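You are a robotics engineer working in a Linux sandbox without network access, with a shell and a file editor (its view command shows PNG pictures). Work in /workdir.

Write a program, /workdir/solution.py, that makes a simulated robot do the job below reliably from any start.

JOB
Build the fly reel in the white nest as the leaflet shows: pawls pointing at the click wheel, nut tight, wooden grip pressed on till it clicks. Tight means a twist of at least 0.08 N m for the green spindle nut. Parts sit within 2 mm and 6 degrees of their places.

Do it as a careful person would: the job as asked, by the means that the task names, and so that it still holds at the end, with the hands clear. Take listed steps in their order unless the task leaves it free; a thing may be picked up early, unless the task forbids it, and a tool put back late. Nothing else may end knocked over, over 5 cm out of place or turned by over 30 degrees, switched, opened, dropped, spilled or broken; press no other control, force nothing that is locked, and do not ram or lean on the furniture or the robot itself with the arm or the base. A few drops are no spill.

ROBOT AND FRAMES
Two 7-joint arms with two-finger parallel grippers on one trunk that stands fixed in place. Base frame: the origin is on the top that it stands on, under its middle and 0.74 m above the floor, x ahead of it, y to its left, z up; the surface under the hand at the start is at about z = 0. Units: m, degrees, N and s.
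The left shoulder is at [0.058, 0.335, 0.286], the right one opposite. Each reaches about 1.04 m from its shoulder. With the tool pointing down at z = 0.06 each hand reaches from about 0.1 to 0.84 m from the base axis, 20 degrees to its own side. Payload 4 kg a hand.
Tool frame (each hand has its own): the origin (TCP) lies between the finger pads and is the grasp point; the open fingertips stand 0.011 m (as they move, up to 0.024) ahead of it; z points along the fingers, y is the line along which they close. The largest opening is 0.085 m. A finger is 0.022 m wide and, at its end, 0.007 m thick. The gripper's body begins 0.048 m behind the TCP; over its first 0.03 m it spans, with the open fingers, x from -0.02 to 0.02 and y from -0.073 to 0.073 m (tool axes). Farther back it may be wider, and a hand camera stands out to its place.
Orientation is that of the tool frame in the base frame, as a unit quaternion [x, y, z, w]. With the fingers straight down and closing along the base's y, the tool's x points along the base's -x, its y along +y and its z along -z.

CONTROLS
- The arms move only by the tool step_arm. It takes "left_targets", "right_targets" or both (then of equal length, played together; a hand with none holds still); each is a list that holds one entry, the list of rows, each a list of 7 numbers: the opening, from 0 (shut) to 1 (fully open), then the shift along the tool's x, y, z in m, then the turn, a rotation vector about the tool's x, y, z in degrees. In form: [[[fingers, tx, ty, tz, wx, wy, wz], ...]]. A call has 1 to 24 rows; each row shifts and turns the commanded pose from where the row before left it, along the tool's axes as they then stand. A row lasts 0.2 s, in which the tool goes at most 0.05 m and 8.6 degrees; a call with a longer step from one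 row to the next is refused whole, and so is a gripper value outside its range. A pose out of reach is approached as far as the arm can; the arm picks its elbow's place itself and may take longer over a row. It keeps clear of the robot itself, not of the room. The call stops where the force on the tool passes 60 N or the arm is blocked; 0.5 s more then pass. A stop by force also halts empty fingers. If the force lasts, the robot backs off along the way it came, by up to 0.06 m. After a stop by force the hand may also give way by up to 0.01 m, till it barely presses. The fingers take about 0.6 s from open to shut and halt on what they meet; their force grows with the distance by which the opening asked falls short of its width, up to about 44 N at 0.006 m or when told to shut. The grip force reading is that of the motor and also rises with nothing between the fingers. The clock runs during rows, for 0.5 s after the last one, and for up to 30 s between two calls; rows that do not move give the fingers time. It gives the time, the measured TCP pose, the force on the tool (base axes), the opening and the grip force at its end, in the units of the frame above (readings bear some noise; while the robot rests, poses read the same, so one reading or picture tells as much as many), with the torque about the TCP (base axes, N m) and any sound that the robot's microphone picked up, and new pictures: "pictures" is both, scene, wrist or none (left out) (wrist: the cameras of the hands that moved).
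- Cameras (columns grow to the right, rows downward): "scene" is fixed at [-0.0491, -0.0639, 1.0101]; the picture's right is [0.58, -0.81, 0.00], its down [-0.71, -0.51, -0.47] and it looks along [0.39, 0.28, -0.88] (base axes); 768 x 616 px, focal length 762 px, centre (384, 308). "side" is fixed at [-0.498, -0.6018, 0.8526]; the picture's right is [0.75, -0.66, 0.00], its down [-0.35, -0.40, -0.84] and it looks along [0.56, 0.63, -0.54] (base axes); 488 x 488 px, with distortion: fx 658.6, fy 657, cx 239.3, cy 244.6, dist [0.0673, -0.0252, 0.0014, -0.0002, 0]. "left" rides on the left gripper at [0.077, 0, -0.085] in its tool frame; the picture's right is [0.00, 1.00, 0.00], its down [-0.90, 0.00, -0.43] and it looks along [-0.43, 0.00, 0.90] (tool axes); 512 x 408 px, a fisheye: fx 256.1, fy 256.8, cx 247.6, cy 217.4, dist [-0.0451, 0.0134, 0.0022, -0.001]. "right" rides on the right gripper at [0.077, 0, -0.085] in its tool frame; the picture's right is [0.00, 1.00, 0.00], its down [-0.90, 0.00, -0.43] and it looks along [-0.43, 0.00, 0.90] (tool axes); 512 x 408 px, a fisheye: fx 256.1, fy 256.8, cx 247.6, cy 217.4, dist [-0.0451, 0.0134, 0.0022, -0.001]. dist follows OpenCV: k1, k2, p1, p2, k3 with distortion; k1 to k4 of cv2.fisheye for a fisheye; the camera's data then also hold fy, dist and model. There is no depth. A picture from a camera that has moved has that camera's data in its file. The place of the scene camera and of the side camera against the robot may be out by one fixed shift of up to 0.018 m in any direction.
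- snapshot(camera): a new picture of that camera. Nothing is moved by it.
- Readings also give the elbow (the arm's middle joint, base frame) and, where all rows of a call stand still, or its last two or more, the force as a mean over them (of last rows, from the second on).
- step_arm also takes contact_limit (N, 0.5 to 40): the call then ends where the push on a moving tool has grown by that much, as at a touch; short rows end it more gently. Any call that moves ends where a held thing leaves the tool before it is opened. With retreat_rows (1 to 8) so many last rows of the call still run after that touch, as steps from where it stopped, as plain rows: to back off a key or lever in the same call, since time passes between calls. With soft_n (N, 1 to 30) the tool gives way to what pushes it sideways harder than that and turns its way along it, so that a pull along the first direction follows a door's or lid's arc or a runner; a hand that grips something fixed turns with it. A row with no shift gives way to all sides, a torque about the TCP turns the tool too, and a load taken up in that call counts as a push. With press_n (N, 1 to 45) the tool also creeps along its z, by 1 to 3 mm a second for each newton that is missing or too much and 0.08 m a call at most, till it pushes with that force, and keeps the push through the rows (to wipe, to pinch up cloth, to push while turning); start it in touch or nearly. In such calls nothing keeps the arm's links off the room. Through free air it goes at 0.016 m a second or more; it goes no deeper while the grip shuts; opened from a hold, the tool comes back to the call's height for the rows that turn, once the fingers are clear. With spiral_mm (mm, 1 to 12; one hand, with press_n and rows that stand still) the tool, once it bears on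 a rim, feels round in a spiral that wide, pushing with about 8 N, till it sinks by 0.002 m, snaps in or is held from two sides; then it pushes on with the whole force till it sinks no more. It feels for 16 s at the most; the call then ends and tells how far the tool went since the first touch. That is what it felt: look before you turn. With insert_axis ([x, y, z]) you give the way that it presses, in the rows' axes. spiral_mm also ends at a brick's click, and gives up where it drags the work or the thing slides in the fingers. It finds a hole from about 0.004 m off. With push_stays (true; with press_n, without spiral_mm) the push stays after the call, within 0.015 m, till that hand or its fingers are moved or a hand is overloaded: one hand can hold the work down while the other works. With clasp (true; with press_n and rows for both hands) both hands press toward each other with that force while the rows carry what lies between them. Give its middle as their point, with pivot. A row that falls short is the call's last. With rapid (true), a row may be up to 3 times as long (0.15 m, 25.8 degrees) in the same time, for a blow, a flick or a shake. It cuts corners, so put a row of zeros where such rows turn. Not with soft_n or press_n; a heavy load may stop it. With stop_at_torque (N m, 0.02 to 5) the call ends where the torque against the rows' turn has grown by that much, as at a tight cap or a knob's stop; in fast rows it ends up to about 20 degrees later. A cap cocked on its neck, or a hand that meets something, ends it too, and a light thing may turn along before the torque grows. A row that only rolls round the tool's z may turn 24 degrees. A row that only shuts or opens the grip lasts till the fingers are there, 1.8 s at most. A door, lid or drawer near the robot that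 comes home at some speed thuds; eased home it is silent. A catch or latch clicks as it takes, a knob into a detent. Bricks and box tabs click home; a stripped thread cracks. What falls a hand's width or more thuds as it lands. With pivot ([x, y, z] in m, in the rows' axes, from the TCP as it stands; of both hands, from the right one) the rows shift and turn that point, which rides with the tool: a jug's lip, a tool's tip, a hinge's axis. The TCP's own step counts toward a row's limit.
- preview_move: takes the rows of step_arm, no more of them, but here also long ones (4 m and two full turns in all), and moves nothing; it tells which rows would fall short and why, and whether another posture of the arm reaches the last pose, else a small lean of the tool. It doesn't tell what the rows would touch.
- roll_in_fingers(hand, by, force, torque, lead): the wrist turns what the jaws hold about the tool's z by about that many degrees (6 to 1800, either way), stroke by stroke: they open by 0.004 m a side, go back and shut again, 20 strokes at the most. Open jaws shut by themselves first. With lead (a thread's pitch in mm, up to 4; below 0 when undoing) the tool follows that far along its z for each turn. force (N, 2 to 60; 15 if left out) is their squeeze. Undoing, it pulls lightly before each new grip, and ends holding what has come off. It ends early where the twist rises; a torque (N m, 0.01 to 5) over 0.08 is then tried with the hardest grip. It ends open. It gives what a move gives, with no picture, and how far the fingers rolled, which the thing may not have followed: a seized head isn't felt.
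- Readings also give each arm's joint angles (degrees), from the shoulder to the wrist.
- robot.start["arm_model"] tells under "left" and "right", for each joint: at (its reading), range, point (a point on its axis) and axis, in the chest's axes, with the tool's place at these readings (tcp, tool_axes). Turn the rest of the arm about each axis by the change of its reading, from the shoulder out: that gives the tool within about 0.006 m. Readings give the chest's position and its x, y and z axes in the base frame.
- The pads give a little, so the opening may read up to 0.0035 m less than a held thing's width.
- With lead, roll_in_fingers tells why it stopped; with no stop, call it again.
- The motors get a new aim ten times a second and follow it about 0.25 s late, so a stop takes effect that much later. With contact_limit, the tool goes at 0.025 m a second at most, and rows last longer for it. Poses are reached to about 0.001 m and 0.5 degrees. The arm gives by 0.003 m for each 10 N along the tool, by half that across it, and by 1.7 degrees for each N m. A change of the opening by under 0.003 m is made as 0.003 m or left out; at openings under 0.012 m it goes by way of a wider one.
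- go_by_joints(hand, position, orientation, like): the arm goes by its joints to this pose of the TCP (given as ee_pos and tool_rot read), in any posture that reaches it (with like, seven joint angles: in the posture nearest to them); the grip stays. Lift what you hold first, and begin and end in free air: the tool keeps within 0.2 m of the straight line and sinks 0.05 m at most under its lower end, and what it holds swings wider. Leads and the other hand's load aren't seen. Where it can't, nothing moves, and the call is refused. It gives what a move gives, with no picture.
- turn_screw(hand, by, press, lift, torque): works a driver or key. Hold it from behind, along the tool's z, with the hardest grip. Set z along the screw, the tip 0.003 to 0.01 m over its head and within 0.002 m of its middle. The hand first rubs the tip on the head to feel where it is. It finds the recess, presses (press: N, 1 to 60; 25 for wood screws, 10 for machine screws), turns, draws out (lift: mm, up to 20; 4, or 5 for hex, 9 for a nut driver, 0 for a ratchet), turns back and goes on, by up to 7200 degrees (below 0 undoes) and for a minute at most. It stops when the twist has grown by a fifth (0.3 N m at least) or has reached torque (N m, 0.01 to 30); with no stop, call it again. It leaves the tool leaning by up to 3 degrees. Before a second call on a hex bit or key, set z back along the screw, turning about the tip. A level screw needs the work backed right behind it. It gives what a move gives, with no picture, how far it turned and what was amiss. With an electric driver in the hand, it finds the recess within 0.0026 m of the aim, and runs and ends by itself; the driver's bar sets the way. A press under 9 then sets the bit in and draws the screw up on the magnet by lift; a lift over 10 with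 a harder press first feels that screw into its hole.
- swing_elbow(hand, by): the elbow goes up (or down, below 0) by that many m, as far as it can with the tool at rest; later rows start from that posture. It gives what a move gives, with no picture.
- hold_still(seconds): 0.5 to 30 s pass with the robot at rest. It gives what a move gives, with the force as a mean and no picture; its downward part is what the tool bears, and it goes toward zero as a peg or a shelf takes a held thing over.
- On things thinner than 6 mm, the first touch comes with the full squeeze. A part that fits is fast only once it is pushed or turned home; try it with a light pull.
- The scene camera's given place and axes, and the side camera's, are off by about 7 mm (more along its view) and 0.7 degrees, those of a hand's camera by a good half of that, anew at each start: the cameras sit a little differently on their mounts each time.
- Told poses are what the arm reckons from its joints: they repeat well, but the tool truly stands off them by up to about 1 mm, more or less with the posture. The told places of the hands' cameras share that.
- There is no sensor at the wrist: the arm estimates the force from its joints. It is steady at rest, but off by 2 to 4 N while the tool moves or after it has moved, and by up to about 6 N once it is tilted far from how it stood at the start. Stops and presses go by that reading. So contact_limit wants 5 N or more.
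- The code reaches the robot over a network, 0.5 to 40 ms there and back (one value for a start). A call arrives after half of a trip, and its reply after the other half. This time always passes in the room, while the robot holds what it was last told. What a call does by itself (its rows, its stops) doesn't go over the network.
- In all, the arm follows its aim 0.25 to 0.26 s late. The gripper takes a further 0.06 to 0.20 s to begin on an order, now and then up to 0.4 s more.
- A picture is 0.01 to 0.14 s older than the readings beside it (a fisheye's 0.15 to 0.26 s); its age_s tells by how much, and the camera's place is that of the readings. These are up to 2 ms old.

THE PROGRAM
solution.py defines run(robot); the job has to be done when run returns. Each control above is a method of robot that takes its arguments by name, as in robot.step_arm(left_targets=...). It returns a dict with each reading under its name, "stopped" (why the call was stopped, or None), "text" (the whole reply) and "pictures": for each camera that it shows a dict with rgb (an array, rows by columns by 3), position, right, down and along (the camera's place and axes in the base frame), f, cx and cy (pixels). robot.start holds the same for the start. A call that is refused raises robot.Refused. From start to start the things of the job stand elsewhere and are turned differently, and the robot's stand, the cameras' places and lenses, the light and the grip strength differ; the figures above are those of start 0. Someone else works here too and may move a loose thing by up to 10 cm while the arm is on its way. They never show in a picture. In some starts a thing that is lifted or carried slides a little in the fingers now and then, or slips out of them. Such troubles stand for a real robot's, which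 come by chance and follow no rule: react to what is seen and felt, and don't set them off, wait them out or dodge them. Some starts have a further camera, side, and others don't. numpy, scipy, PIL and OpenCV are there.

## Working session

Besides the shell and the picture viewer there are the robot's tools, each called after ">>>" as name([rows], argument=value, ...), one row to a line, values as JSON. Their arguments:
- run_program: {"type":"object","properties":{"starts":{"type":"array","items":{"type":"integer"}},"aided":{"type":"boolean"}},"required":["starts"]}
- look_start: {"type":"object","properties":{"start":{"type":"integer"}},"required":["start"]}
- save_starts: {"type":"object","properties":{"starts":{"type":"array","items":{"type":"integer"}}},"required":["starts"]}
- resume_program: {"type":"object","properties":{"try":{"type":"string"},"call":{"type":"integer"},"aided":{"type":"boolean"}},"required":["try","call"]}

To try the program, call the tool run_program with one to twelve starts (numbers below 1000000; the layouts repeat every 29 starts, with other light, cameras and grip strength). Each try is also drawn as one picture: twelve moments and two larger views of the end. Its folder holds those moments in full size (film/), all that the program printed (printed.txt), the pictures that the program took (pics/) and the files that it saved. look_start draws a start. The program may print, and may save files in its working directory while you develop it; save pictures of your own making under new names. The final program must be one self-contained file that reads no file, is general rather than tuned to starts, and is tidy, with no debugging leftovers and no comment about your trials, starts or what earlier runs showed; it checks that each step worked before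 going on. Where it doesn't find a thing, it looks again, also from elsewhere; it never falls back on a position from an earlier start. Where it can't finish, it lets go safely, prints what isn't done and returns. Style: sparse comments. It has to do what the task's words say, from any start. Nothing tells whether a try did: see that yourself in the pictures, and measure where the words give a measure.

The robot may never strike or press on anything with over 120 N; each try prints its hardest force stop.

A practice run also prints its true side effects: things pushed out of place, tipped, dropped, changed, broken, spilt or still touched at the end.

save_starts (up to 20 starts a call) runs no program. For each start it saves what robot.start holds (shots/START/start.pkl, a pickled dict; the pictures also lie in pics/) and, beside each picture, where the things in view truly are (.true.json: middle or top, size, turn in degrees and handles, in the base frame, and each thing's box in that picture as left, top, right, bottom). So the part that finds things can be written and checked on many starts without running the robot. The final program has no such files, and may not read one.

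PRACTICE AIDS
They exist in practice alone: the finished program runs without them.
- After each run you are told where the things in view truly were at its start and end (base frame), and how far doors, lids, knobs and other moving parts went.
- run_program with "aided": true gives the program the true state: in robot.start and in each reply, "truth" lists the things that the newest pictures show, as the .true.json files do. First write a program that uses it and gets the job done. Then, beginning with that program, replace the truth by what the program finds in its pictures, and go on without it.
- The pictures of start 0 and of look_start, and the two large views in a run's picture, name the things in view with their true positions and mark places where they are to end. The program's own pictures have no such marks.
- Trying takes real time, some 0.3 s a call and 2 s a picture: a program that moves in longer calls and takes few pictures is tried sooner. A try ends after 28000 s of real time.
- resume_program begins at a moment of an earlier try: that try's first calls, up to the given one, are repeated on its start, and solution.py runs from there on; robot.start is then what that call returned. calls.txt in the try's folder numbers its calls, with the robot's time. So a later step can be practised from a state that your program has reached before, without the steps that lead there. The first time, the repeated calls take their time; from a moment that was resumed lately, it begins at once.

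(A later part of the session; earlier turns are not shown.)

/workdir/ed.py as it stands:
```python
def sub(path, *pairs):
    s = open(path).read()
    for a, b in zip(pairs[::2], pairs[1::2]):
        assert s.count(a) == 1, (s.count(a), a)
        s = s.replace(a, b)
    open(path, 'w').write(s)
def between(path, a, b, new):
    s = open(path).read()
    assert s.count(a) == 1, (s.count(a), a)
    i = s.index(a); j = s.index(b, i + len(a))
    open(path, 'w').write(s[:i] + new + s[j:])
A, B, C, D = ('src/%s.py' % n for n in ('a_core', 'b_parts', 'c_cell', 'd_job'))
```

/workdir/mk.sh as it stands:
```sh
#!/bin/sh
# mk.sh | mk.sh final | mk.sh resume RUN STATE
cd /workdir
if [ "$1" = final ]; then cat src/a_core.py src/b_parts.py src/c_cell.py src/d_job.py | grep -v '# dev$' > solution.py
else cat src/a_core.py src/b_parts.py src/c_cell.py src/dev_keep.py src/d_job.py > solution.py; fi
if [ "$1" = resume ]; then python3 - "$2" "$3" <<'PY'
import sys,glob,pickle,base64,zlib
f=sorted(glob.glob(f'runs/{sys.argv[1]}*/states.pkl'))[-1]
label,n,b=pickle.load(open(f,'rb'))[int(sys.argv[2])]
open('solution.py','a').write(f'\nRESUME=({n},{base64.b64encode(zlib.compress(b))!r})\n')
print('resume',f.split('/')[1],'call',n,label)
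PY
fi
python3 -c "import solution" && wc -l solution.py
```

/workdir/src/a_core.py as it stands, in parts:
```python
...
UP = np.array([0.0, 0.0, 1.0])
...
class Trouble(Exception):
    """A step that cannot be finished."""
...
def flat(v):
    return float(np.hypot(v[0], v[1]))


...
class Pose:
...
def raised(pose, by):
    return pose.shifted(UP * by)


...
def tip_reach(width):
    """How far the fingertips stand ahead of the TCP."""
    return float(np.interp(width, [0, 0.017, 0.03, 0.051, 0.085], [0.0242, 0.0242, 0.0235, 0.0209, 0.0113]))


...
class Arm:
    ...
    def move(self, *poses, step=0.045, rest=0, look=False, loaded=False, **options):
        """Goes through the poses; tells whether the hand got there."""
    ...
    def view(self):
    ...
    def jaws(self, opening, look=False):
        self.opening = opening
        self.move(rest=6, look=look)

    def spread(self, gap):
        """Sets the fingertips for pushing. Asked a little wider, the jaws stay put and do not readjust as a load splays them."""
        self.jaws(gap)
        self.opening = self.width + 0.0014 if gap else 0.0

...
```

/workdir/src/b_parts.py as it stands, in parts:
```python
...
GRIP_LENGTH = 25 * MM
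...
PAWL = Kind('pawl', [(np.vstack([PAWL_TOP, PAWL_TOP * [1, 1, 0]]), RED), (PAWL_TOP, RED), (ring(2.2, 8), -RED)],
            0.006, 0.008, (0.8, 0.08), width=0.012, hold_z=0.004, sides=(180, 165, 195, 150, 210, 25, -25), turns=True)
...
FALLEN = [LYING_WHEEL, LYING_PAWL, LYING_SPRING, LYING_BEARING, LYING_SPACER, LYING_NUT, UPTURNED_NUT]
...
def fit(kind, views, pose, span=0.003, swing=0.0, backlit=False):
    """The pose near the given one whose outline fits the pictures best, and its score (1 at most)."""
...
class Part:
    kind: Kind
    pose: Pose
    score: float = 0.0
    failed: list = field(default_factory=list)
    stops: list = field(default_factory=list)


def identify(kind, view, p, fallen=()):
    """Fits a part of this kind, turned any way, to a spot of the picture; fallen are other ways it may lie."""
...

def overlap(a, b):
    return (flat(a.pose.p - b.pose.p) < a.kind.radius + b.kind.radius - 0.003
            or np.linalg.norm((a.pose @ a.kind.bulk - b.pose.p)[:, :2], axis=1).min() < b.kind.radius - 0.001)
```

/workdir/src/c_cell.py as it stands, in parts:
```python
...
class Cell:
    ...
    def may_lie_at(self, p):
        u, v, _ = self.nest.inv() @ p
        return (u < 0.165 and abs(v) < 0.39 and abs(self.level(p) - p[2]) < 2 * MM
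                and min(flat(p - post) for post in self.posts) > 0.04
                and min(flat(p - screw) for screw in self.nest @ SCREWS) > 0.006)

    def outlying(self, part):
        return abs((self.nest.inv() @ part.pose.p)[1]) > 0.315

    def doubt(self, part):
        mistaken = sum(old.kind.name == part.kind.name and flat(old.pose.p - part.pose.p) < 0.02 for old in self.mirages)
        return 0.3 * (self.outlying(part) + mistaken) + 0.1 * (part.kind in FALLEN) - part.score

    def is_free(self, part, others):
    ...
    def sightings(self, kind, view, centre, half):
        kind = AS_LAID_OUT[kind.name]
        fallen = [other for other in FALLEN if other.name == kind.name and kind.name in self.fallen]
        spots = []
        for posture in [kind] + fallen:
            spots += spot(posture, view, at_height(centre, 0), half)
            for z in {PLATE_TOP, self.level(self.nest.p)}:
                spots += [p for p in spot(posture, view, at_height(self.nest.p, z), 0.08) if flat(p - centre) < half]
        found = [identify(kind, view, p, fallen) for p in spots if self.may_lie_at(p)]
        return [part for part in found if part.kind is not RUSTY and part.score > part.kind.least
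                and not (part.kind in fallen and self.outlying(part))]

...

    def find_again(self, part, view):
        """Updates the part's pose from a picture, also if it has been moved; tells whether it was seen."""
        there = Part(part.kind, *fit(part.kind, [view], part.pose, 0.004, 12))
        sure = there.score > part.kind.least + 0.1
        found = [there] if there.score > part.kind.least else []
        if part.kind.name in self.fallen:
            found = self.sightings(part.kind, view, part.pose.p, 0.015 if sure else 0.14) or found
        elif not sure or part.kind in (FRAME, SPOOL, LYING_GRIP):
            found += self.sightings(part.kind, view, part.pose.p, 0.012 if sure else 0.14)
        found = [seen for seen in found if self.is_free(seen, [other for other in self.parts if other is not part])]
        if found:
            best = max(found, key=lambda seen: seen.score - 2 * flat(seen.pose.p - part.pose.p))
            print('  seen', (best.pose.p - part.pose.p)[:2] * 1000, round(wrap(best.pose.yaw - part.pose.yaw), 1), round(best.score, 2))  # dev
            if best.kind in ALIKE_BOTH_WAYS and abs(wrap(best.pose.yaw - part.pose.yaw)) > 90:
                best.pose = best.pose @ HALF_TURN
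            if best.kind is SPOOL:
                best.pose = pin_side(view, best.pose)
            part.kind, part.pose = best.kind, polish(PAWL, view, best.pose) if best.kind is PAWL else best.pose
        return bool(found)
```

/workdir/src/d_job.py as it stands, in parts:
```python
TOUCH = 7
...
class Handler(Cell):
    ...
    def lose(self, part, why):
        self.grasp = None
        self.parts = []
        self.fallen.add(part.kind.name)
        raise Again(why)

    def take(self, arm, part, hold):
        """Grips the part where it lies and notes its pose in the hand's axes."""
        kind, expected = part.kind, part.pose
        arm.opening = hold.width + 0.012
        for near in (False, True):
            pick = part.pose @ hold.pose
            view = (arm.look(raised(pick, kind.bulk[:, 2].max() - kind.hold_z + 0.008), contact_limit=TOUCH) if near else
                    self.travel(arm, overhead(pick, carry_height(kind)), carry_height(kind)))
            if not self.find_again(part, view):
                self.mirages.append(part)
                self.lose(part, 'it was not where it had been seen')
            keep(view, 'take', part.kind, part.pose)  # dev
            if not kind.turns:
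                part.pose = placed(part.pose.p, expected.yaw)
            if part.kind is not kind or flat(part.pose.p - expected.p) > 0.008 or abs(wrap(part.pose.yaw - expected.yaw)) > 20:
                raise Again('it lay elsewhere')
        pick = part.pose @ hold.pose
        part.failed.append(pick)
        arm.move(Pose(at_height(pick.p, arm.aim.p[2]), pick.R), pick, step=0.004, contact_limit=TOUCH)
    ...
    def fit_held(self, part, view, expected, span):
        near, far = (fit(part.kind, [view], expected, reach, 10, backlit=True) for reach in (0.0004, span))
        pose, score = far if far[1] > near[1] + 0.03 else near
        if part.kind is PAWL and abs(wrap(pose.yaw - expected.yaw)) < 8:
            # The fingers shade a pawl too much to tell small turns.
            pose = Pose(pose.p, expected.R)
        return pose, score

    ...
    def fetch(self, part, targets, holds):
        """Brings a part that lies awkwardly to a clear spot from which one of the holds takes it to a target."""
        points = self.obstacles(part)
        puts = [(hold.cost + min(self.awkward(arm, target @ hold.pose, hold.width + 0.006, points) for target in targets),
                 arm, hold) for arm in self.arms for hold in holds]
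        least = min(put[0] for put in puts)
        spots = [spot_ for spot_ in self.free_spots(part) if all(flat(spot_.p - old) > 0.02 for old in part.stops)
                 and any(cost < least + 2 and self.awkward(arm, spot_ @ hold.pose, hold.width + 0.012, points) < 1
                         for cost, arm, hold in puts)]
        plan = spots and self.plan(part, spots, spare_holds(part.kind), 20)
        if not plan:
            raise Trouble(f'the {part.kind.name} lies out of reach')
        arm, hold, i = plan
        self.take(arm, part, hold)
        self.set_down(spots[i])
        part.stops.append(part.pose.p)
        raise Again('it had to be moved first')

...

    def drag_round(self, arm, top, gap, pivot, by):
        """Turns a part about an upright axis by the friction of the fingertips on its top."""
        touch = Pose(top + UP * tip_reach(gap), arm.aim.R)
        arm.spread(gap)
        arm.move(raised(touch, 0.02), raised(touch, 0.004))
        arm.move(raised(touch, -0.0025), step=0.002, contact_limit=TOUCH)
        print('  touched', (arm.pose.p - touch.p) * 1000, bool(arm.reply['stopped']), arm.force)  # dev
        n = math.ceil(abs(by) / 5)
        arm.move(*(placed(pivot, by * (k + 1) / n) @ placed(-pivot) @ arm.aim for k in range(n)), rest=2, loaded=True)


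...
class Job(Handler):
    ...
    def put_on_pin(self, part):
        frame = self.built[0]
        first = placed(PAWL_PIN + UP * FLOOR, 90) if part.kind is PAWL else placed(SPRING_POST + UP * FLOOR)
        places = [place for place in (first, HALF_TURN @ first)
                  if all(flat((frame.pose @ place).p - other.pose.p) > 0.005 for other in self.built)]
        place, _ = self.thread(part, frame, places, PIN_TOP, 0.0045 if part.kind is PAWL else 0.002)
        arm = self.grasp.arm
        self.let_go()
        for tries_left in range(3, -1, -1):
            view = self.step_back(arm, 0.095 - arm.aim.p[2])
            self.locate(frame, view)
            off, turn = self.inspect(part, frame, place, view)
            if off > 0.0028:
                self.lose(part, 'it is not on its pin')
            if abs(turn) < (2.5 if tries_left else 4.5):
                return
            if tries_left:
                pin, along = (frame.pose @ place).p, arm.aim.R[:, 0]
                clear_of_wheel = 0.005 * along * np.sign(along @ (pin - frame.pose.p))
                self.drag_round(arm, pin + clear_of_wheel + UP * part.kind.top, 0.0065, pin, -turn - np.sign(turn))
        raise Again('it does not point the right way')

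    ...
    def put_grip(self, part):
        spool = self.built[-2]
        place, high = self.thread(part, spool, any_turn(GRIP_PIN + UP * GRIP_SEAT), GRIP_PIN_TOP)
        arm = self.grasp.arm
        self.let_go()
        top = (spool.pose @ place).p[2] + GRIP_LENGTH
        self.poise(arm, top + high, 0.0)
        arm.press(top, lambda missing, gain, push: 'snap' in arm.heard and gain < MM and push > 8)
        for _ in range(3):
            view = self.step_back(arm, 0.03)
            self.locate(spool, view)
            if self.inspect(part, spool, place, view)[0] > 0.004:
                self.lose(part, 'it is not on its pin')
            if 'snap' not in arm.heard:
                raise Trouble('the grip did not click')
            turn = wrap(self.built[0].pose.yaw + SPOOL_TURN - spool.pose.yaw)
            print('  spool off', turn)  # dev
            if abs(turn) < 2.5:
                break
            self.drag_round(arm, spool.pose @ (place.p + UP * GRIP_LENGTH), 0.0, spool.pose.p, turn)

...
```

```bash
cd /workdir && cp -r src src_v5 && python3 - <<'E'
from ed import *
sub(B,'''    stops: list = field(default_factory=list)
''','''    stops: list = field(default_factory=list)
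    slant: np.ndarray = 0.0  # of the line in which it was sighted, for each m of height
''',
'''def overlap(a, b):
    return (flat(a.pose.p - b.pose.p) < a.kind.radius + b.kind.radius - 0.003
''','''def overlap(a, b):
    """Whether a takes up b's place or stands in the line in which b was sighted."""
    higher = max(0.0, a.pose.p[2] + a.kind.top - b.pose.p[2] - b.kind.top)
    return (flat(a.pose.p - b.pose.p) < a.kind.radius + b.kind.radius - 0.003
            or flat(a.pose.p - b.pose.p - higher * b.slant) < a.kind.radius
''')
sub(C,'''        found = [identify(kind, view, p, fallen) for p in spots if self.may_lie_at(p)]
''','''        found = [replace(identify(kind, view, p, fallen), slant=(view.pose.p - p) / (view.pose.p[2] - p[2] - kind.top))
                 for p in spots if self.may_lie_at(p)]
''',
'''        there = Part(part.kind, *fit(part.kind, [view], part.pose, 0.004, 12))
        sure = there.score > part.kind.least + 0.1
        found = [there] if there.score > part.kind.least else []
''','''        there = Part(part.kind, *fit(part.kind, [view], part.pose, 0.004, 180 if part.kind is PAWL else 12))
        sure = there.score > part.kind.least + 0.1
        found = [there] if there.score > part.kind.least * (0.5 if shaded else 0.8) else []
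''',
'''    def find_again(self, part, view):''','''    def find_again(self, part, view, shaded=False):''',
'''    def doubt(self, part):
        mistaken = sum(old.kind.name == part.kind.name and flat(old.pose.p - part.pose.p) < 0.02 for old in self.mirages)
        return 0.3 * (self.outlying(part) + mistaken) + 0.1 * (part.kind in FALLEN) - part.score
''','''    def mistaken(self, part):
        return sum(old.kind.name == part.kind.name and flat(old.pose.p - part.pose.p) < 0.02 for old in self.mirages)

    def doubt(self, part):
        return 0.3 * (self.outlying(part) + self.mistaken(part)) + 0.1 * (part.kind in FALLEN) - part.score
''')
sub(D,'''            if not self.find_again(part, view):
                self.mirages.append(part)
''','''            if not self.find_again(part, view, near):
                self.mirages += [] if near else [part]
''',
'''far if far[1] > near[1] + 0.03 else near''','''far if far[1] > 1.25 * near[1] + 0.02 else near''',
'''        if not self.find_again(part, view):
            self.lose(part, 'it did not stay''','''        if not self.find_again(part, view, not kind):
            self.lose(part, 'it did not stay''',
'''        if not plan:
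            raise Trouble(f'the {part.kind.name} lies out of reach')
''','''        if not plan and self.mistaken(part):
            raise Trouble(f'the {part.kind.name} lies out of reach')
        if not plan:
            self.mirages.append(part)
            self.lose(part, 'it seemed to lie out of reach')
''',
'''    def drag_round(self, arm, top, gap, pivot, by):
        """Turns a part about an upright axis by the friction of the fingertips on its top."""
        touch = Pose(top + UP * tip_reach(gap), arm.aim.R)
        arm.spread(gap)
        arm.move(raised(touch, 0.02), raised(touch, 0.004))
        arm.move(raised(touch, -0.0025), step=0.002, contact_limit=TOUCH)
''','''    def drag_round(self, arm, top, pivot, by):
        """Turns a part about an upright axis by the friction of the shut fingertips on its top."""
        touch = Pose(top + UP * tip_reach(0.0), arm.aim.R)
        arm.jaws(0.0)
        arm.move(raised(touch, 0.02), raised(touch, 0.004))
        arm.move(raised(touch, -0.0025), step=0.002, contact_limit=12)
''',
'''                pin, along = (frame.pose @ place).p, arm.aim.R[:, 0]
                clear_of_wheel = 0.005 * along * np.sign(along @ (pin - frame.pose.p))
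                self.drag_round(arm, pin + clear_of_wheel + UP * part.kind.top, 0.0065, pin, -turn - np.sign(turn))
''','''                seat, (along, across, _) = frame.pose @ place, arm.aim.R.T
                clear_of_wheel = 0.005 * along * np.sign(along @ (seat.p - frame.pose.p))
                clear_of_pins = 0.0105 * across * np.sign(across @ seat.R[:, 1])
                self.drag_round(arm, seat.p + clear_of_wheel + clear_of_pins + UP * part.kind.top, seat.p, -1.3 * turn)
''',
'''            if abs(turn) < 2.5:
                break
            self.drag_round(arm, spool.pose @ (place.p + UP * GRIP_LENGTH), 0.0, spool.pose.p, turn)''',
'''            if abs(turn) < 2:
                break
            self.drag_round(arm, spool.pose @ (place.p + UP * GRIP_LENGTH), spool.pose.p, turn)''')
E
./mk.sh
```

```text
1613 solution.py
```

>>> run_program(starts=[65,66,67,68,69,70,71,72], aided=true)

```text
start 65: the program ran to its end; ended at 549 s after 233 calls; force stops 0; side effects: none; picture: runs/047_start65/film.png
truly, at the start (base frame, m): fly reel frame middle [0.32, 0.416, 0.031], turned -124.0 degrees; bronze click wheel middle [0.227, 0.087, 0.004], turned -159.0 degrees; red pawl middle [0.113, -0.016, 0.004], turned 95.0 degrees; pawl spring middle [0.449, 0.144, 0.004], turned 163.0 degrees; small spool bearing middle [0.231, 0.218, 0.004], turned 13.0 degrees; red pawl middle [0.108, -0.064, 0.004], turned -150.0 degrees; pawl spring middle [0.216, 0.01, 0.004], turned -59.0 degrees; small spool bearing middle [0.137, 0.298, 0.004], turned 24.0 degrees; brass bearing spacer middle [0.181, 0.248, 0.007], turned 70.0 degrees; fly reel spool middle [0.401, -0.042, 0.02], turned 15.0 degrees; green spindle nut middle [0.449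, 0.207, 0.007], turned -84.0 degrees; wooden grip middle [0.276, 0.085, 0.007], turned 175.0 degrees; knurled rotor nut middle [0.372, -0.151, 0.007], turned -90.0 degrees; rusty bearing middle [0.302, -0.151, 0.006], turned -90.0 degrees; winged drag nut middle [0.422, -0.201, 0.01], turned -90.0 degrees; fly reel leaflet middle [0.606, 0.194, 0.133], turned -90.0 degrees
truly, at the end (base frame, m): fly reel frame middle [0.341, 0.194, 0.037], turned -90.0 degrees; bronze click wheel middle [0.333, 0.194, 0.016], turned -175.0 degrees; red pawl middle [0.333, 0.215, 0.014], turned 87.0 degrees; pawl spring middle [0.449, 0.144, 0.004], turned 163.0 degrees; small spool bearing middle [0.231, 0.218, 0.004], turned 13.0 degrees; red pawl middle [0.334, 0.173, 0.021], turned -88.0 degrees; pawl spring middle [0.216, 0.01, 0.004], turned -59.0 degrees; small spool bearing middle [0.137, 0.298, 0.004], turned 24.0 degrees; brass bearing spacer middle [0.181, 0.248, 0.007], turned 70.0 degrees; fly reel spool middle [0.401, -0.042, 0.02], turned 15.0 degrees; green spindle nut middle [0.449, 0.207, 0.007], turned -84.0 degrees; wooden grip middle [0.276, 0.085, 0.007], turned 175.0 degrees; orange wax stick middle [0.171, 0.906, 0.028], turned -90.0 degrees; gear brush middle [0.101, 0.886, 0.045], turned -90.0 degrees; pink swab carton middle [0.102, 0.752, 0.031], turned -90.0 degrees; yellow grease jar middle [0.102, 0.827, 0.021], turned -90.0 degrees
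The frame once more: it slipped out of the fingers.
The pawl once more: it had to be moved first.
The pawl once more: it is not on its pin.
The pawl once more: it lay elsewhere.
The pawl once more: it lay elsewhere.
The pawl once more: it lay elsewhere.
The pawl once more: it lay elsewhere.
The pawl once more: it lay elsewhere.
The pawl once more: it lay elsewhere.
The pawl once more: it lay elsewhere.
The pawl once more: it lay elsewhere.
The pawl once more: it was not where it had been seen.
The pawl once more: it lay elsewhere.
Not done: the pawl lies out of reach. Still to fit: pawl, spring, spring, bearing, spacer, bearing, spool, nut, grip
The verdict: 11 seen; frame z 0.037 tilt 0 odd: [('pawl spring', np.float64(121.9), 73.0, 0), ('small spool bearing', np.float64(106.5), 0, 0), ('red pawl', np.float64(7.1), 2.0, 22), ('pawl spring', np.float64(190.3), 31.0, 0), ('small spool bearing', np.float64(222.7), 0, 0), ('brass bearing spacer', np.float64(163.6), 0, 0), ('fly reel spool', np.float64(246.5), 105.0, 0), ('green spindle nut', np.float64(130.8), 0, 0), ('wooden grip', np.float64(105.9), 0, 86)]

start 66: the program ran to its end; ended at 923 s after 377 calls; force stops 0; side effects: none; picture: runs/047_start66/film.png
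truly, at the start (base frame, m): fly reel frame middle [0.375, 0.25, 0.031], turned 70.0 degrees; bronze click wheel middle [0.106, -0.024, 0.004], turned 23.0 degrees; red pawl middle [0.296, -0.082, 0.004], turned 155.0 degrees; pawl spring middle [0.28, -0.216, 0.004], turned -112.0 degrees; small spool bearing middle [0.166, 0.337, 0.004], turned -89.0 degrees; red pawl middle [0.259, -0.084, 0.004], turned 41.0 degrees; pawl spring middle [0.177, -0.022, 0.004], turned -109.0 degrees; small spool bearing middle [0.395, 0.147, 0.004], turned -79.0 degrees; brass bearing spacer middle [0.471, 0.107, 0.007], turned 20.0 degrees; fly reel spool middle [0.392, -0.11, 0.02], turned -93.0 degrees; green spindle nut middle [0.123, 0.174, 0.007], turned 124.0 degrees; wooden grip middle [0.229, 0.196, 0.007], turned -56.0 degrees; fly reel leaflet middle [0.608, 0.045, 0.133], turned -95.0 degrees; winged drag nut middle [0.389, -0.331, 0.01], turned -95.0 degrees; knurled rotor nut middle [0.344, -0.277, 0.007], turned -95.0 degrees; bearing retainer middle [0.318, -0.335, 0.005], turned -95.0 degrees
truly, at the end (base frame, m): fly reel frame middle [0.343, 0.069, 0.037], turned -95.0 degrees; bronze click wheel middle [0.335, 0.07, 0.015], turned 64.0 degrees; red pawl middle [0.333, 0.049, 0.014], turned -95.0 degrees; pawl spring middle [0.342, 0.1, 0.014], turned 85.0 degrees; small spool bearing middle [0.335, 0.07, 0.045], turned -122.0 degrees; red pawl middle [0.337, 0.09, 0.014], turned 85.0 degrees; pawl spring middle [0.329, 0.039, 0.014], turned -96.0 degrees; small spool bearing middle [0.335, 0.07, 0.023], turned -92.0 degrees; brass bearing spacer middle [0.335, 0.07, 0.034], turned 15.0 degrees; fly reel spool middle [0.335, 0.07, 0.041], turned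 -96.0 degrees; green spindle nut middle [0.335, 0.07, 0.066], turned 103.0 degrees; wooden grip middle [0.331, 0.032, 0.061], turned 22.0 degrees; surf reel spool middle [0.306, -0.574, 0.025], turned -95.0 degrees; scrap tray middle [0.181, -0.566, 0.011], turned -95.0 degrees; care kit case middle [0.338, 0.588, 0.012], turned -95.0 degrees
The click wheel once more: it had to be moved first.
The bearing once more: it lay elsewhere.
The bearing once more: it had to be moved first.
The grip once more: it had to be moved first.
The grip once more: it slipped out of the fingers.
The fly reel is built.
The verdict: 11 seen; frame z 0.037 tilt 0 odd: []

start 67: the program ran to its end; ended at 529 s after 184 calls; force stops 0; side effects: none; picture: runs/047_start67/film.png
truly, at the start (base frame, m): fly reel frame middle [0.398, 0.245, 0.031], turned 166.0 degrees; bronze click wheel middle [0.104, 0.061, 0.004], turned -5.0 degrees; red pawl middle [0.242, -0.201, 0.004], turned -121.0 degrees; pawl spring middle [0.264, -0.136, 0.004], turned -88.0 degrees; small spool bearing middle [0.31, 0.323, 0.004], turned 164.0 degrees; red pawl middle [0.137, -0.071, 0.004], turned -20.0 degrees; pawl spring middle [0.456, 0.11, 0.004], turned -146.0 degrees; small spool bearing middle [0.148, 0.182, 0.004], turned 28.0 degrees; brass bearing spacer middle [0.11, 0.262, 0.007], turned -125.0 degrees; fly reel spool middle [0.379, -0.1, 0.02], turned -123.0 degrees; green spindle nut middle [0.202, 0.028, 0.007], turned 73.0 degrees; wooden grip middle [0.235, 0.141, 0.007], turned 71.0 degrees; fly reel leaflet middle [0.604, 0.031, 0.133], turned -96.0 degrees; knurled rotor nut middle [0.335, -0.287, 0.007], turned -96.0 degrees; winged drag nut middle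 [0.38, -0.342, 0.01], turned -96.0 degrees; rusty bearing middle [0.266, -0.28, 0.006], turned -96.0 degrees
truly, at the end (base frame, m): fly reel frame middle [0.339, 0.06, 0.037], turned -96.0 degrees; bronze click wheel middle [0.331, 0.061, 0.016], turned 34.0 degrees; red pawl middle [0.242, -0.201, 0.004], turned -121.0 degrees; pawl spring middle [0.264, -0.136, 0.004], turned -88.0 degrees; small spool bearing middle [0.31, 0.323, 0.004], turned 164.0 degrees; red pawl middle [0.333, 0.082, 0.014], turned 83.0 degrees; pawl spring middle [0.456, 0.11, 0.004], turned -146.0 degrees; small spool bearing middle [0.148, 0.182, 0.004], turned 28.0 degrees; brass bearing spacer middle [0.11, 0.262, 0.007], turned -125.0 degrees; fly reel spool middle [0.379, -0.1, 0.02], turned -123.0 degrees; green spindle nut middle [0.202, 0.028, 0.007], turned 73.0 degrees; wooden grip middle [0.235, 0.141, 0.007], turned 71.0 degrees; gear brush middle [0.176, 0.772, 0.045], turned -96.0 degrees; green cleaner flask middle [0.181, 0.828, 0.04], turned -96.0 degrees; orange wax stick middle [0.247, 0.785, 0.028], turned -96.0 degrees; yellow grease jar middle [0.169, 0.714, 0.021], turned -96.0 degrees
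The pawl once more: it was not where it had been seen.
The pawl once more: it seemed to lie out of reach.
Not done: the pawl lies out of reach. Still to fit: pawl, spring, spring, bearing, spacer, bearing, spool, nut, grip
The verdict: 11 seen; frame z 0.037 tilt 0 odd: [('red pawl', np.float64(256.1), 25.0, 0), ('pawl spring', np.float64(176.9), 8.0, 0), ('small spool bearing', np.float64(263.7), 0, 0), ('pawl spring', np.float64(119.6), 50.0, 0), ('small spool bearing', np.float64(220.3), 0, 0), ('brass bearing spacer', np.float64(300.1), 0, 0), ('fly reel spool', np.float64(169.1), 27.0, 0), ('green spindle nut', np.float64(145.6), 0, 0), ('wooden grip', np.float64(159.3), 0, 86)]

start 68: the program ran to its end; ended at 727 s after 290 calls; force stops 0; side effects: none; picture: runs/047_start68/film.png
truly, at the start (base frame, m): fly reel frame middle [0.381, 0.29, 0.031], turned -81.0 degrees; bronze click wheel middle [0.228, -0.023, 0.004], turned -124.0 degrees; red pawl middle [0.207, 0.039, 0.004], turned -53.0 degrees; pawl spring middle [0.193, 0.204, 0.004], turned 60.0 degrees; small spool bearing middle [0.224, 0.38, 0.004], turned -7.0 degrees; red pawl middle [0.23, -0.164, 0.004], turned -162.0 degrees; pawl spring middle [0.285, 0.176, 0.004], turned 52.0 degrees; small spool bearing middle [0.441, 0.087, 0.004], turned -91.0 degrees; brass bearing spacer middle [0.419, 0.168, 0.007], turned 163.0 degrees; fly reel spool middle [0.333, -0.167, 0.02], turned -59.0 degrees; green spindle nut middle [0.112, 0.094, 0.007], turned -145.0 degrees; wooden grip middle [0.299, -0.018, 0.007], turned 148.0 degrees; care kit leaflet middle [0.585, 0.628, 0.133], turned -94.0 degrees; fly reel leaflet middle [0.578, -0.004, 0.133], turned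 -93.0 degrees; care kit case middle [0.323, 0.6, 0.012], turned -94.0 degrees; knurled rotor nut middle [0.353, -0.264, 0.007], turned -94.0 degrees
truly, at the end (base frame, m): fly reel frame middle [0.343, 0.083, 0.037], turned -93.0 degrees; bronze click wheel middle [0.335, 0.084, 0.015], turned -97.0 degrees; red pawl middle [0.334, 0.062, 0.014], turned -94.0 degrees; pawl spring middle [0.329, 0.053, 0.014], turned -94.0 degrees; small spool bearing middle [0.335, 0.084, 0.045], turned -25.0 degrees; red pawl middle [0.337, 0.105, 0.014], turned 86.0 degrees; pawl spring middle [0.341, 0.114, 0.014], turned 86.0 degrees; small spool bearing middle [0.335, 0.084, 0.023], turned -79.0 degrees; brass bearing spacer middle [0.335, 0.084, 0.034], turned 174.0 degrees; fly reel spool middle [0.335, 0.084, 0.041], turned -92.0 degrees; green spindle nut middle [0.335, 0.084, 0.066], turned -164.0 degrees; wooden grip middle [0.334, 0.045, 0.062], turned 148.0 degrees; gear brush middle [0.15, 0.788, 0.045], turned -94.0 degrees; orange wax stick middle [0.221, 0.804, 0.028], turned -94.0 degrees; green cleaner flask middle [0.154, 0.844, 0.04], turned -94.0 degrees; yellow grease jar middle [0.146, 0.73, 0.021], turned -94.0 degrees
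The spring once more: it lay elsewhere.
The bearing once more: it had to be moved first.
The fly reel is built.
The verdict: 11 seen; frame z 0.037 tilt 0 odd: []

start 69: the program ran to its end; ended at 867 s after 352 calls; force stops 0; side effects: none; picture: runs/047_start69/film.png
truly, at the start (base frame, m): fly reel frame middle [0.354, 0.347, 0.031], turned 35.0 degrees; bronze click wheel middle [0.1, 0.095, 0.004], turned 119.0 degrees; red pawl middle [0.326, 0.046, 0.004], turned -157.0 degrees; pawl spring middle [0.437, 0.02, 0.004], turned 28.0 degrees; small spool bearing middle [0.171, 0.394, 0.004], turned 50.0 degrees; red pawl middle [0.246, -0.021, 0.004], turned 144.0 degrees; pawl spring middle [0.209, 0.191, 0.004], turned 178.0 degrees; small spool bearing middle [0.374, 0.024, 0.004], turned -150.0 degrees; brass bearing spacer middle [0.133, 0.278, 0.007], turned -126.0 degrees; fly reel spool middle [0.425, -0.075, 0.02], turned 98.0 degrees; green spindle nut middle [0.165, 0.216, 0.007], turned -170.0 degrees; wooden grip middle [0.172, 0.053, 0.007], turned -37.0 degrees; care kit leaflet middle [0.573, 0.698, 0.133], turned -91.0 degrees; fly reel leaflet middle [0.618, 0.224, 0.133], turned -90.0 degrees; knurled rotor nut middle [0.38, -0.203, 0.007], turned -91.0 degrees; rusty bearing middle [0.31, -0.202, 0.006], turned -91.0 degrees
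truly, at the end (base frame, m): fly reel frame middle [0.356, 0.143, 0.037], turned -92.0 degrees; red pawl middle [0.347, 0.123, 0.014], turned -92.0 degrees; pawl spring middle [0.352, 0.175, 0.014], turned 88.0 degrees; small spool bearing middle [0.348, 0.144, 0.045], turned 18.0 degrees; red pawl middle [0.348, 0.165, 0.014], turned 89.0 degrees; pawl spring middle [0.343, 0.113, 0.014], turned -92.0 degrees; small spool bearing middle [0.348, 0.144, 0.023], turned -136.0 degrees; brass bearing spacer middle [0.348, 0.144, 0.034], turned -160.0 degrees; fly reel spool middle [0.348, 0.144, 0.041], turned -93.0 degrees; green spindle nut middle [0.348, 0.144, 0.066], turned 176.0 degrees; wooden grip middle [0.345, 0.106, 0.062], turned -63.0 degrees; care kit case middle [0.314, 0.658, 0.012], turned -91.0 degrees; care kit leaflet middle [0.573, 0.698, 0.133], turned -91.0 degrees; purple disc box middle [0.126, 0.527, 0.022], turned -91.0 degrees
The spring once more: it had to be moved first.
The spacer once more: it had to be moved first.
The bearing once more: it had to be moved first.
The spool once more: it slipped out of the fingers.
The fly reel is built.
The verdict: 11 seen; frame z 0.037 tilt 0 odd: [('wooden grip', np.float64(2.0), 0, 0)]

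start 70: the program ran to its end; ended at 397 s after 163 calls; force stops 0; side effects: none; picture: runs/047_start70/film.png
truly, at the start (base frame, m): fly reel frame middle [0.342, 0.3, 0.031], turned -106.0 degrees; bronze click wheel middle [0.094, 0.013, 0.004], turned 15.0 degrees; red pawl middle [0.248, -0.139, 0.004], turned 141.0 degrees; pawl spring middle [0.156, 0.035, 0.004], turned 139.0 degrees; small spool bearing middle [0.24, 0.347, 0.004], turned 164.0 degrees; red pawl middle [0.083, -0.13, 0.004], turned -137.0 degrees; pawl spring middle [0.273, -0.016, 0.004], turned -180.0 degrees; small spool bearing middle [0.135, 0.12, 0.004], turned -109.0 degrees; brass bearing spacer middle [0.463, 0.137, 0.007], turned -150.0 degrees; fly reel spool middle [0.411, -0.087, 0.02], turned -172.0 degrees; green spindle nut middle [0.181, 0.09, 0.007], turned 26.0 degrees; wooden grip middle [0.237, 0.005, 0.007], turned 46.0 degrees; knurled rotor nut middle [0.359, -0.227, 0.007], turned -91.0 degrees; fly reel leaflet middle [0.585, 0.112, 0.133], turned -91.0 degrees; winged drag nut middle [0.408, -0.277, 0.01], turned -91.0 degrees; rusty bearing middle [0.289, -0.226, 0.006], turned -91.0 degrees
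truly, at the end (base frame, m): fly reel frame middle [0.332, 0.119, 0.037], turned -91.0 degrees; bronze click wheel middle [0.325, 0.119, 0.016], turned 57.0 degrees; red pawl middle [0.324, 0.099, 0.014], turned -92.0 degrees; pawl spring middle [0.156, 0.035, 0.004], turned 139.0 degrees; small spool bearing middle [0.24, 0.347, 0.004], turned 164.0 degrees; red pawl middle [0.325, 0.14, 0.014], turned 88.0 degrees; pawl spring middle [0.297, 0.058, 0.01], turned -150.0 degrees; small spool bearing middle [0.135, 0.12, 0.004], turned -109.0 degrees; brass bearing spacer middle [0.463, 0.137, 0.007], turned -150.0 degrees; fly reel spool middle [0.411, -0.087, 0.02], turned -172.0 degrees; green spindle nut middle [0.181, 0.09, 0.007], turned 26.0 degrees; wooden grip middle [0.237, 0.005, 0.007], turned 46.0 degrees; orange wax stick middle [0.174, 0.833, 0.028], turned -91.0 degrees; gear brush middle [0.104, 0.814, 0.045], turned -91.0 degrees; green cleaner flask middle [0.104, 0.87, 0.04], turned -91.0 degrees; yellow grease jar middle [0.103, 0.755, 0.021], turned -91.0 degrees
The click wheel once more: it had to be moved first.
The spring once more: it slipped out of the fingers.
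The spring once more: it seemed to lie out of reach.
Not done: the spring lies out of reach. Still to fit: spring, spring, bearing, spacer, bearing, spool, nut, grip
The verdict: 11 seen; frame z 0.037 tilt 0 odd: [('pawl spring', np.float64(172.1), 50.0, 0), ('small spool bearing', np.float64(243.6), 0, 0), ('pawl spring', np.float64(37.7), 59.0, 0), ('small spool bearing', np.float64(190.0), 0, 0), ('brass bearing spacer', np.float64(142.7), 0, 0), ('fly reel spool', np.float64(224.7), 81.0, 0), ('green spindle nut', np.float64(157.4), 0, 0), ('wooden grip', np.float64(127.2), 0, 86)]

start 71: the program ran to its end; ended at 794 s after 325 calls; force stops 0; side effects: none; picture: runs/047_start71/film.png
truly, at the start (base frame, m): fly reel frame middle [0.349, 0.294, 0.031], turned -21.0 degrees; bronze click wheel middle [0.149, 0.047, 0.004], turned 8.0 degrees; red pawl middle [0.081, 0.047, 0.004], turned -45.0 degrees; pawl spring middle [0.251, -0.156, 0.004], turned 53.0 degrees; small spool bearing middle [0.126, 0.142, 0.004], turned -66.0 degrees; red pawl middle [0.222, -0.103, 0.004], turned -153.0 degrees; pawl spring middle [0.205, -0.004, 0.004], turned 167.0 degrees; small spool bearing middle [0.44, 0.169, 0.004], turned -78.0 degrees; brass bearing spacer middle [0.041, 0.216, 0.007], turned 31.0 degrees; fly reel spool middle [0.33, -0.047, 0.02], turned 162.0 degrees; green spindle nut middle [0.224, 0.231, 0.007], turned 139.0 degrees; wooden grip middle [0.169, 0.218, 0.007], turned -67.0 degrees; knurled rotor nut middle [0.348, -0.243, 0.007], turned -88.0 degrees; winged drag nut middle [0.399, -0.292, 0.01], turned -88.0 degrees; fly reel leaflet middle [0.572, 0.108, 0.133], turned -88.0 degrees; rusty bearing middle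 [0.278, -0.245, 0.006], turned -88.0 degrees
truly, at the end (base frame, m): fly reel frame middle [0.307, 0.1, 0.037], turned -88.0 degrees; bronze click wheel middle [0.299, 0.1, 0.015], turned 40.0 degrees; red pawl middle [0.299, 0.121, 0.014], turned 93.0 degrees; pawl spring middle [0.302, 0.131, 0.014], turned 93.0 degrees; small spool bearing middle [0.299, 0.1, 0.045], turned -92.0 degrees; red pawl middle [0.3, 0.079, 0.014], turned -87.0 degrees; pawl spring middle [0.297, 0.068, 0.014], turned -88.0 degrees; small spool bearing middle [0.299, 0.1, 0.023], turned -90.0 degrees; fly reel spool middle [0.299, 0.1, 0.041], turned -87.0 degrees; green spindle nut middle [0.299, 0.1, 0.066], turned 124.0 degrees; wooden grip middle [0.301, 0.062, 0.062], turned -52.0 degrees; care kit leaflet middle [0.497, 0.666, 0.133], turned -88.0 degrees; care kit case middle [0.239, 0.614, 0.012], turned -88.0 degrees; surf reel spool middle [0.346, -0.543, 0.025], turned -88.0 degrees; scrap tray middle [0.222, -0.55, 0.011], turned -88.0 degrees
The pawl once more: it had to be moved first.
The grip once more: it had to be moved first.
The fly reel is built.
The verdict: 11 seen; frame z 0.037 tilt 0 odd: []

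start 72: the program ran to its end; ended at 846 s after 320 calls; force stops 0; side effects: none; picture: runs/047_start72/film.png
truly, at the start (base frame, m): fly reel frame middle [0.197, 0.36, 0.031], turned -71.0 degrees; bronze click wheel middle [0.137, 0.138, 0.004], turned -96.0 degrees; red pawl middle [0.155, -0.016, 0.004], turned -54.0 degrees; pawl spring middle [0.514, -0.071, 0.004], turned 2.0 degrees; small spool bearing middle [0.402, 0.398, 0.004], turned -15.0 degrees; red pawl middle [0.205, 0.007, 0.004], turned -159.0 degrees; pawl spring middle [0.243, -0.152, 0.004], turned -64.0 degrees; small spool bearing middle [0.37, 0.312, 0.004], turned 128.0 degrees; brass bearing spacer middle [0.467, 0.189, 0.007], turned 117.0 degrees; fly reel spool middle [0.34, -0.003, 0.02], turned -36.0 degrees; green spindle nut middle [0.317, 0.305, 0.007], turned -84.0 degrees; wooden grip middle [0.266, 0.169, 0.007], turned 90.0 degrees; knurled rotor nut middle [0.409, -0.167, 0.007], turned -85.0 degrees; winged drag nut middle [0.463, -0.213, 0.01], turned -85.0 degrees; rusty bearing middle [0.339, -0.173, 0.006], turned -85.0 degrees; bearing retainer middle [0.394, -0.229, 0.005], turned -85.0 degrees
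truly, at the end (base frame, m): fly reel frame middle [0.349, 0.174, 0.037], turned -85.0 degrees; bronze click wheel middle [0.34, 0.174, 0.015], turned -105.0 degrees; red pawl middle [0.343, 0.153, 0.014], turned -84.0 degrees; pawl spring middle [0.34, 0.142, 0.014], turned -85.0 degrees; small spool bearing middle [0.341, 0.174, 0.045], turned -55.0 degrees; red pawl middle [0.339, 0.195, 0.014], turned 96.0 degrees; pawl spring middle [0.342, 0.205, 0.014], turned 94.0 degrees; small spool bearing middle [0.34, 0.174, 0.023], turned 104.0 degrees; brass bearing spacer middle [0.34, 0.174, 0.034], turned 107.0 degrees; fly reel spool middle [0.34, 0.174, 0.041], turned -86.0 degrees; green spindle nut middle [0.341, 0.174, 0.066], turned -104.0 degrees; wooden grip middle [0.343, 0.135, 0.062], turned 32.0 degrees; pink swab carton middle [0.067, 0.711, 0.031], turned -85.0 degrees; care kit case middle [0.255, 0.683, 0.012], turned -85.0 degrees; care kit leaflet middle [0.509, 0.749, 0.133], turned -85.0 degrees; white oiler middle [0.072, 0.643, 0.04], turned -85.0 degrees
The spring once more: it had to be moved first.
The spring once more: it lay elsewhere.
The grip once more: it had to be moved first.
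The fly reel is built.
The verdict: 11 seen; frame z 0.037 tilt 0 odd: []
```

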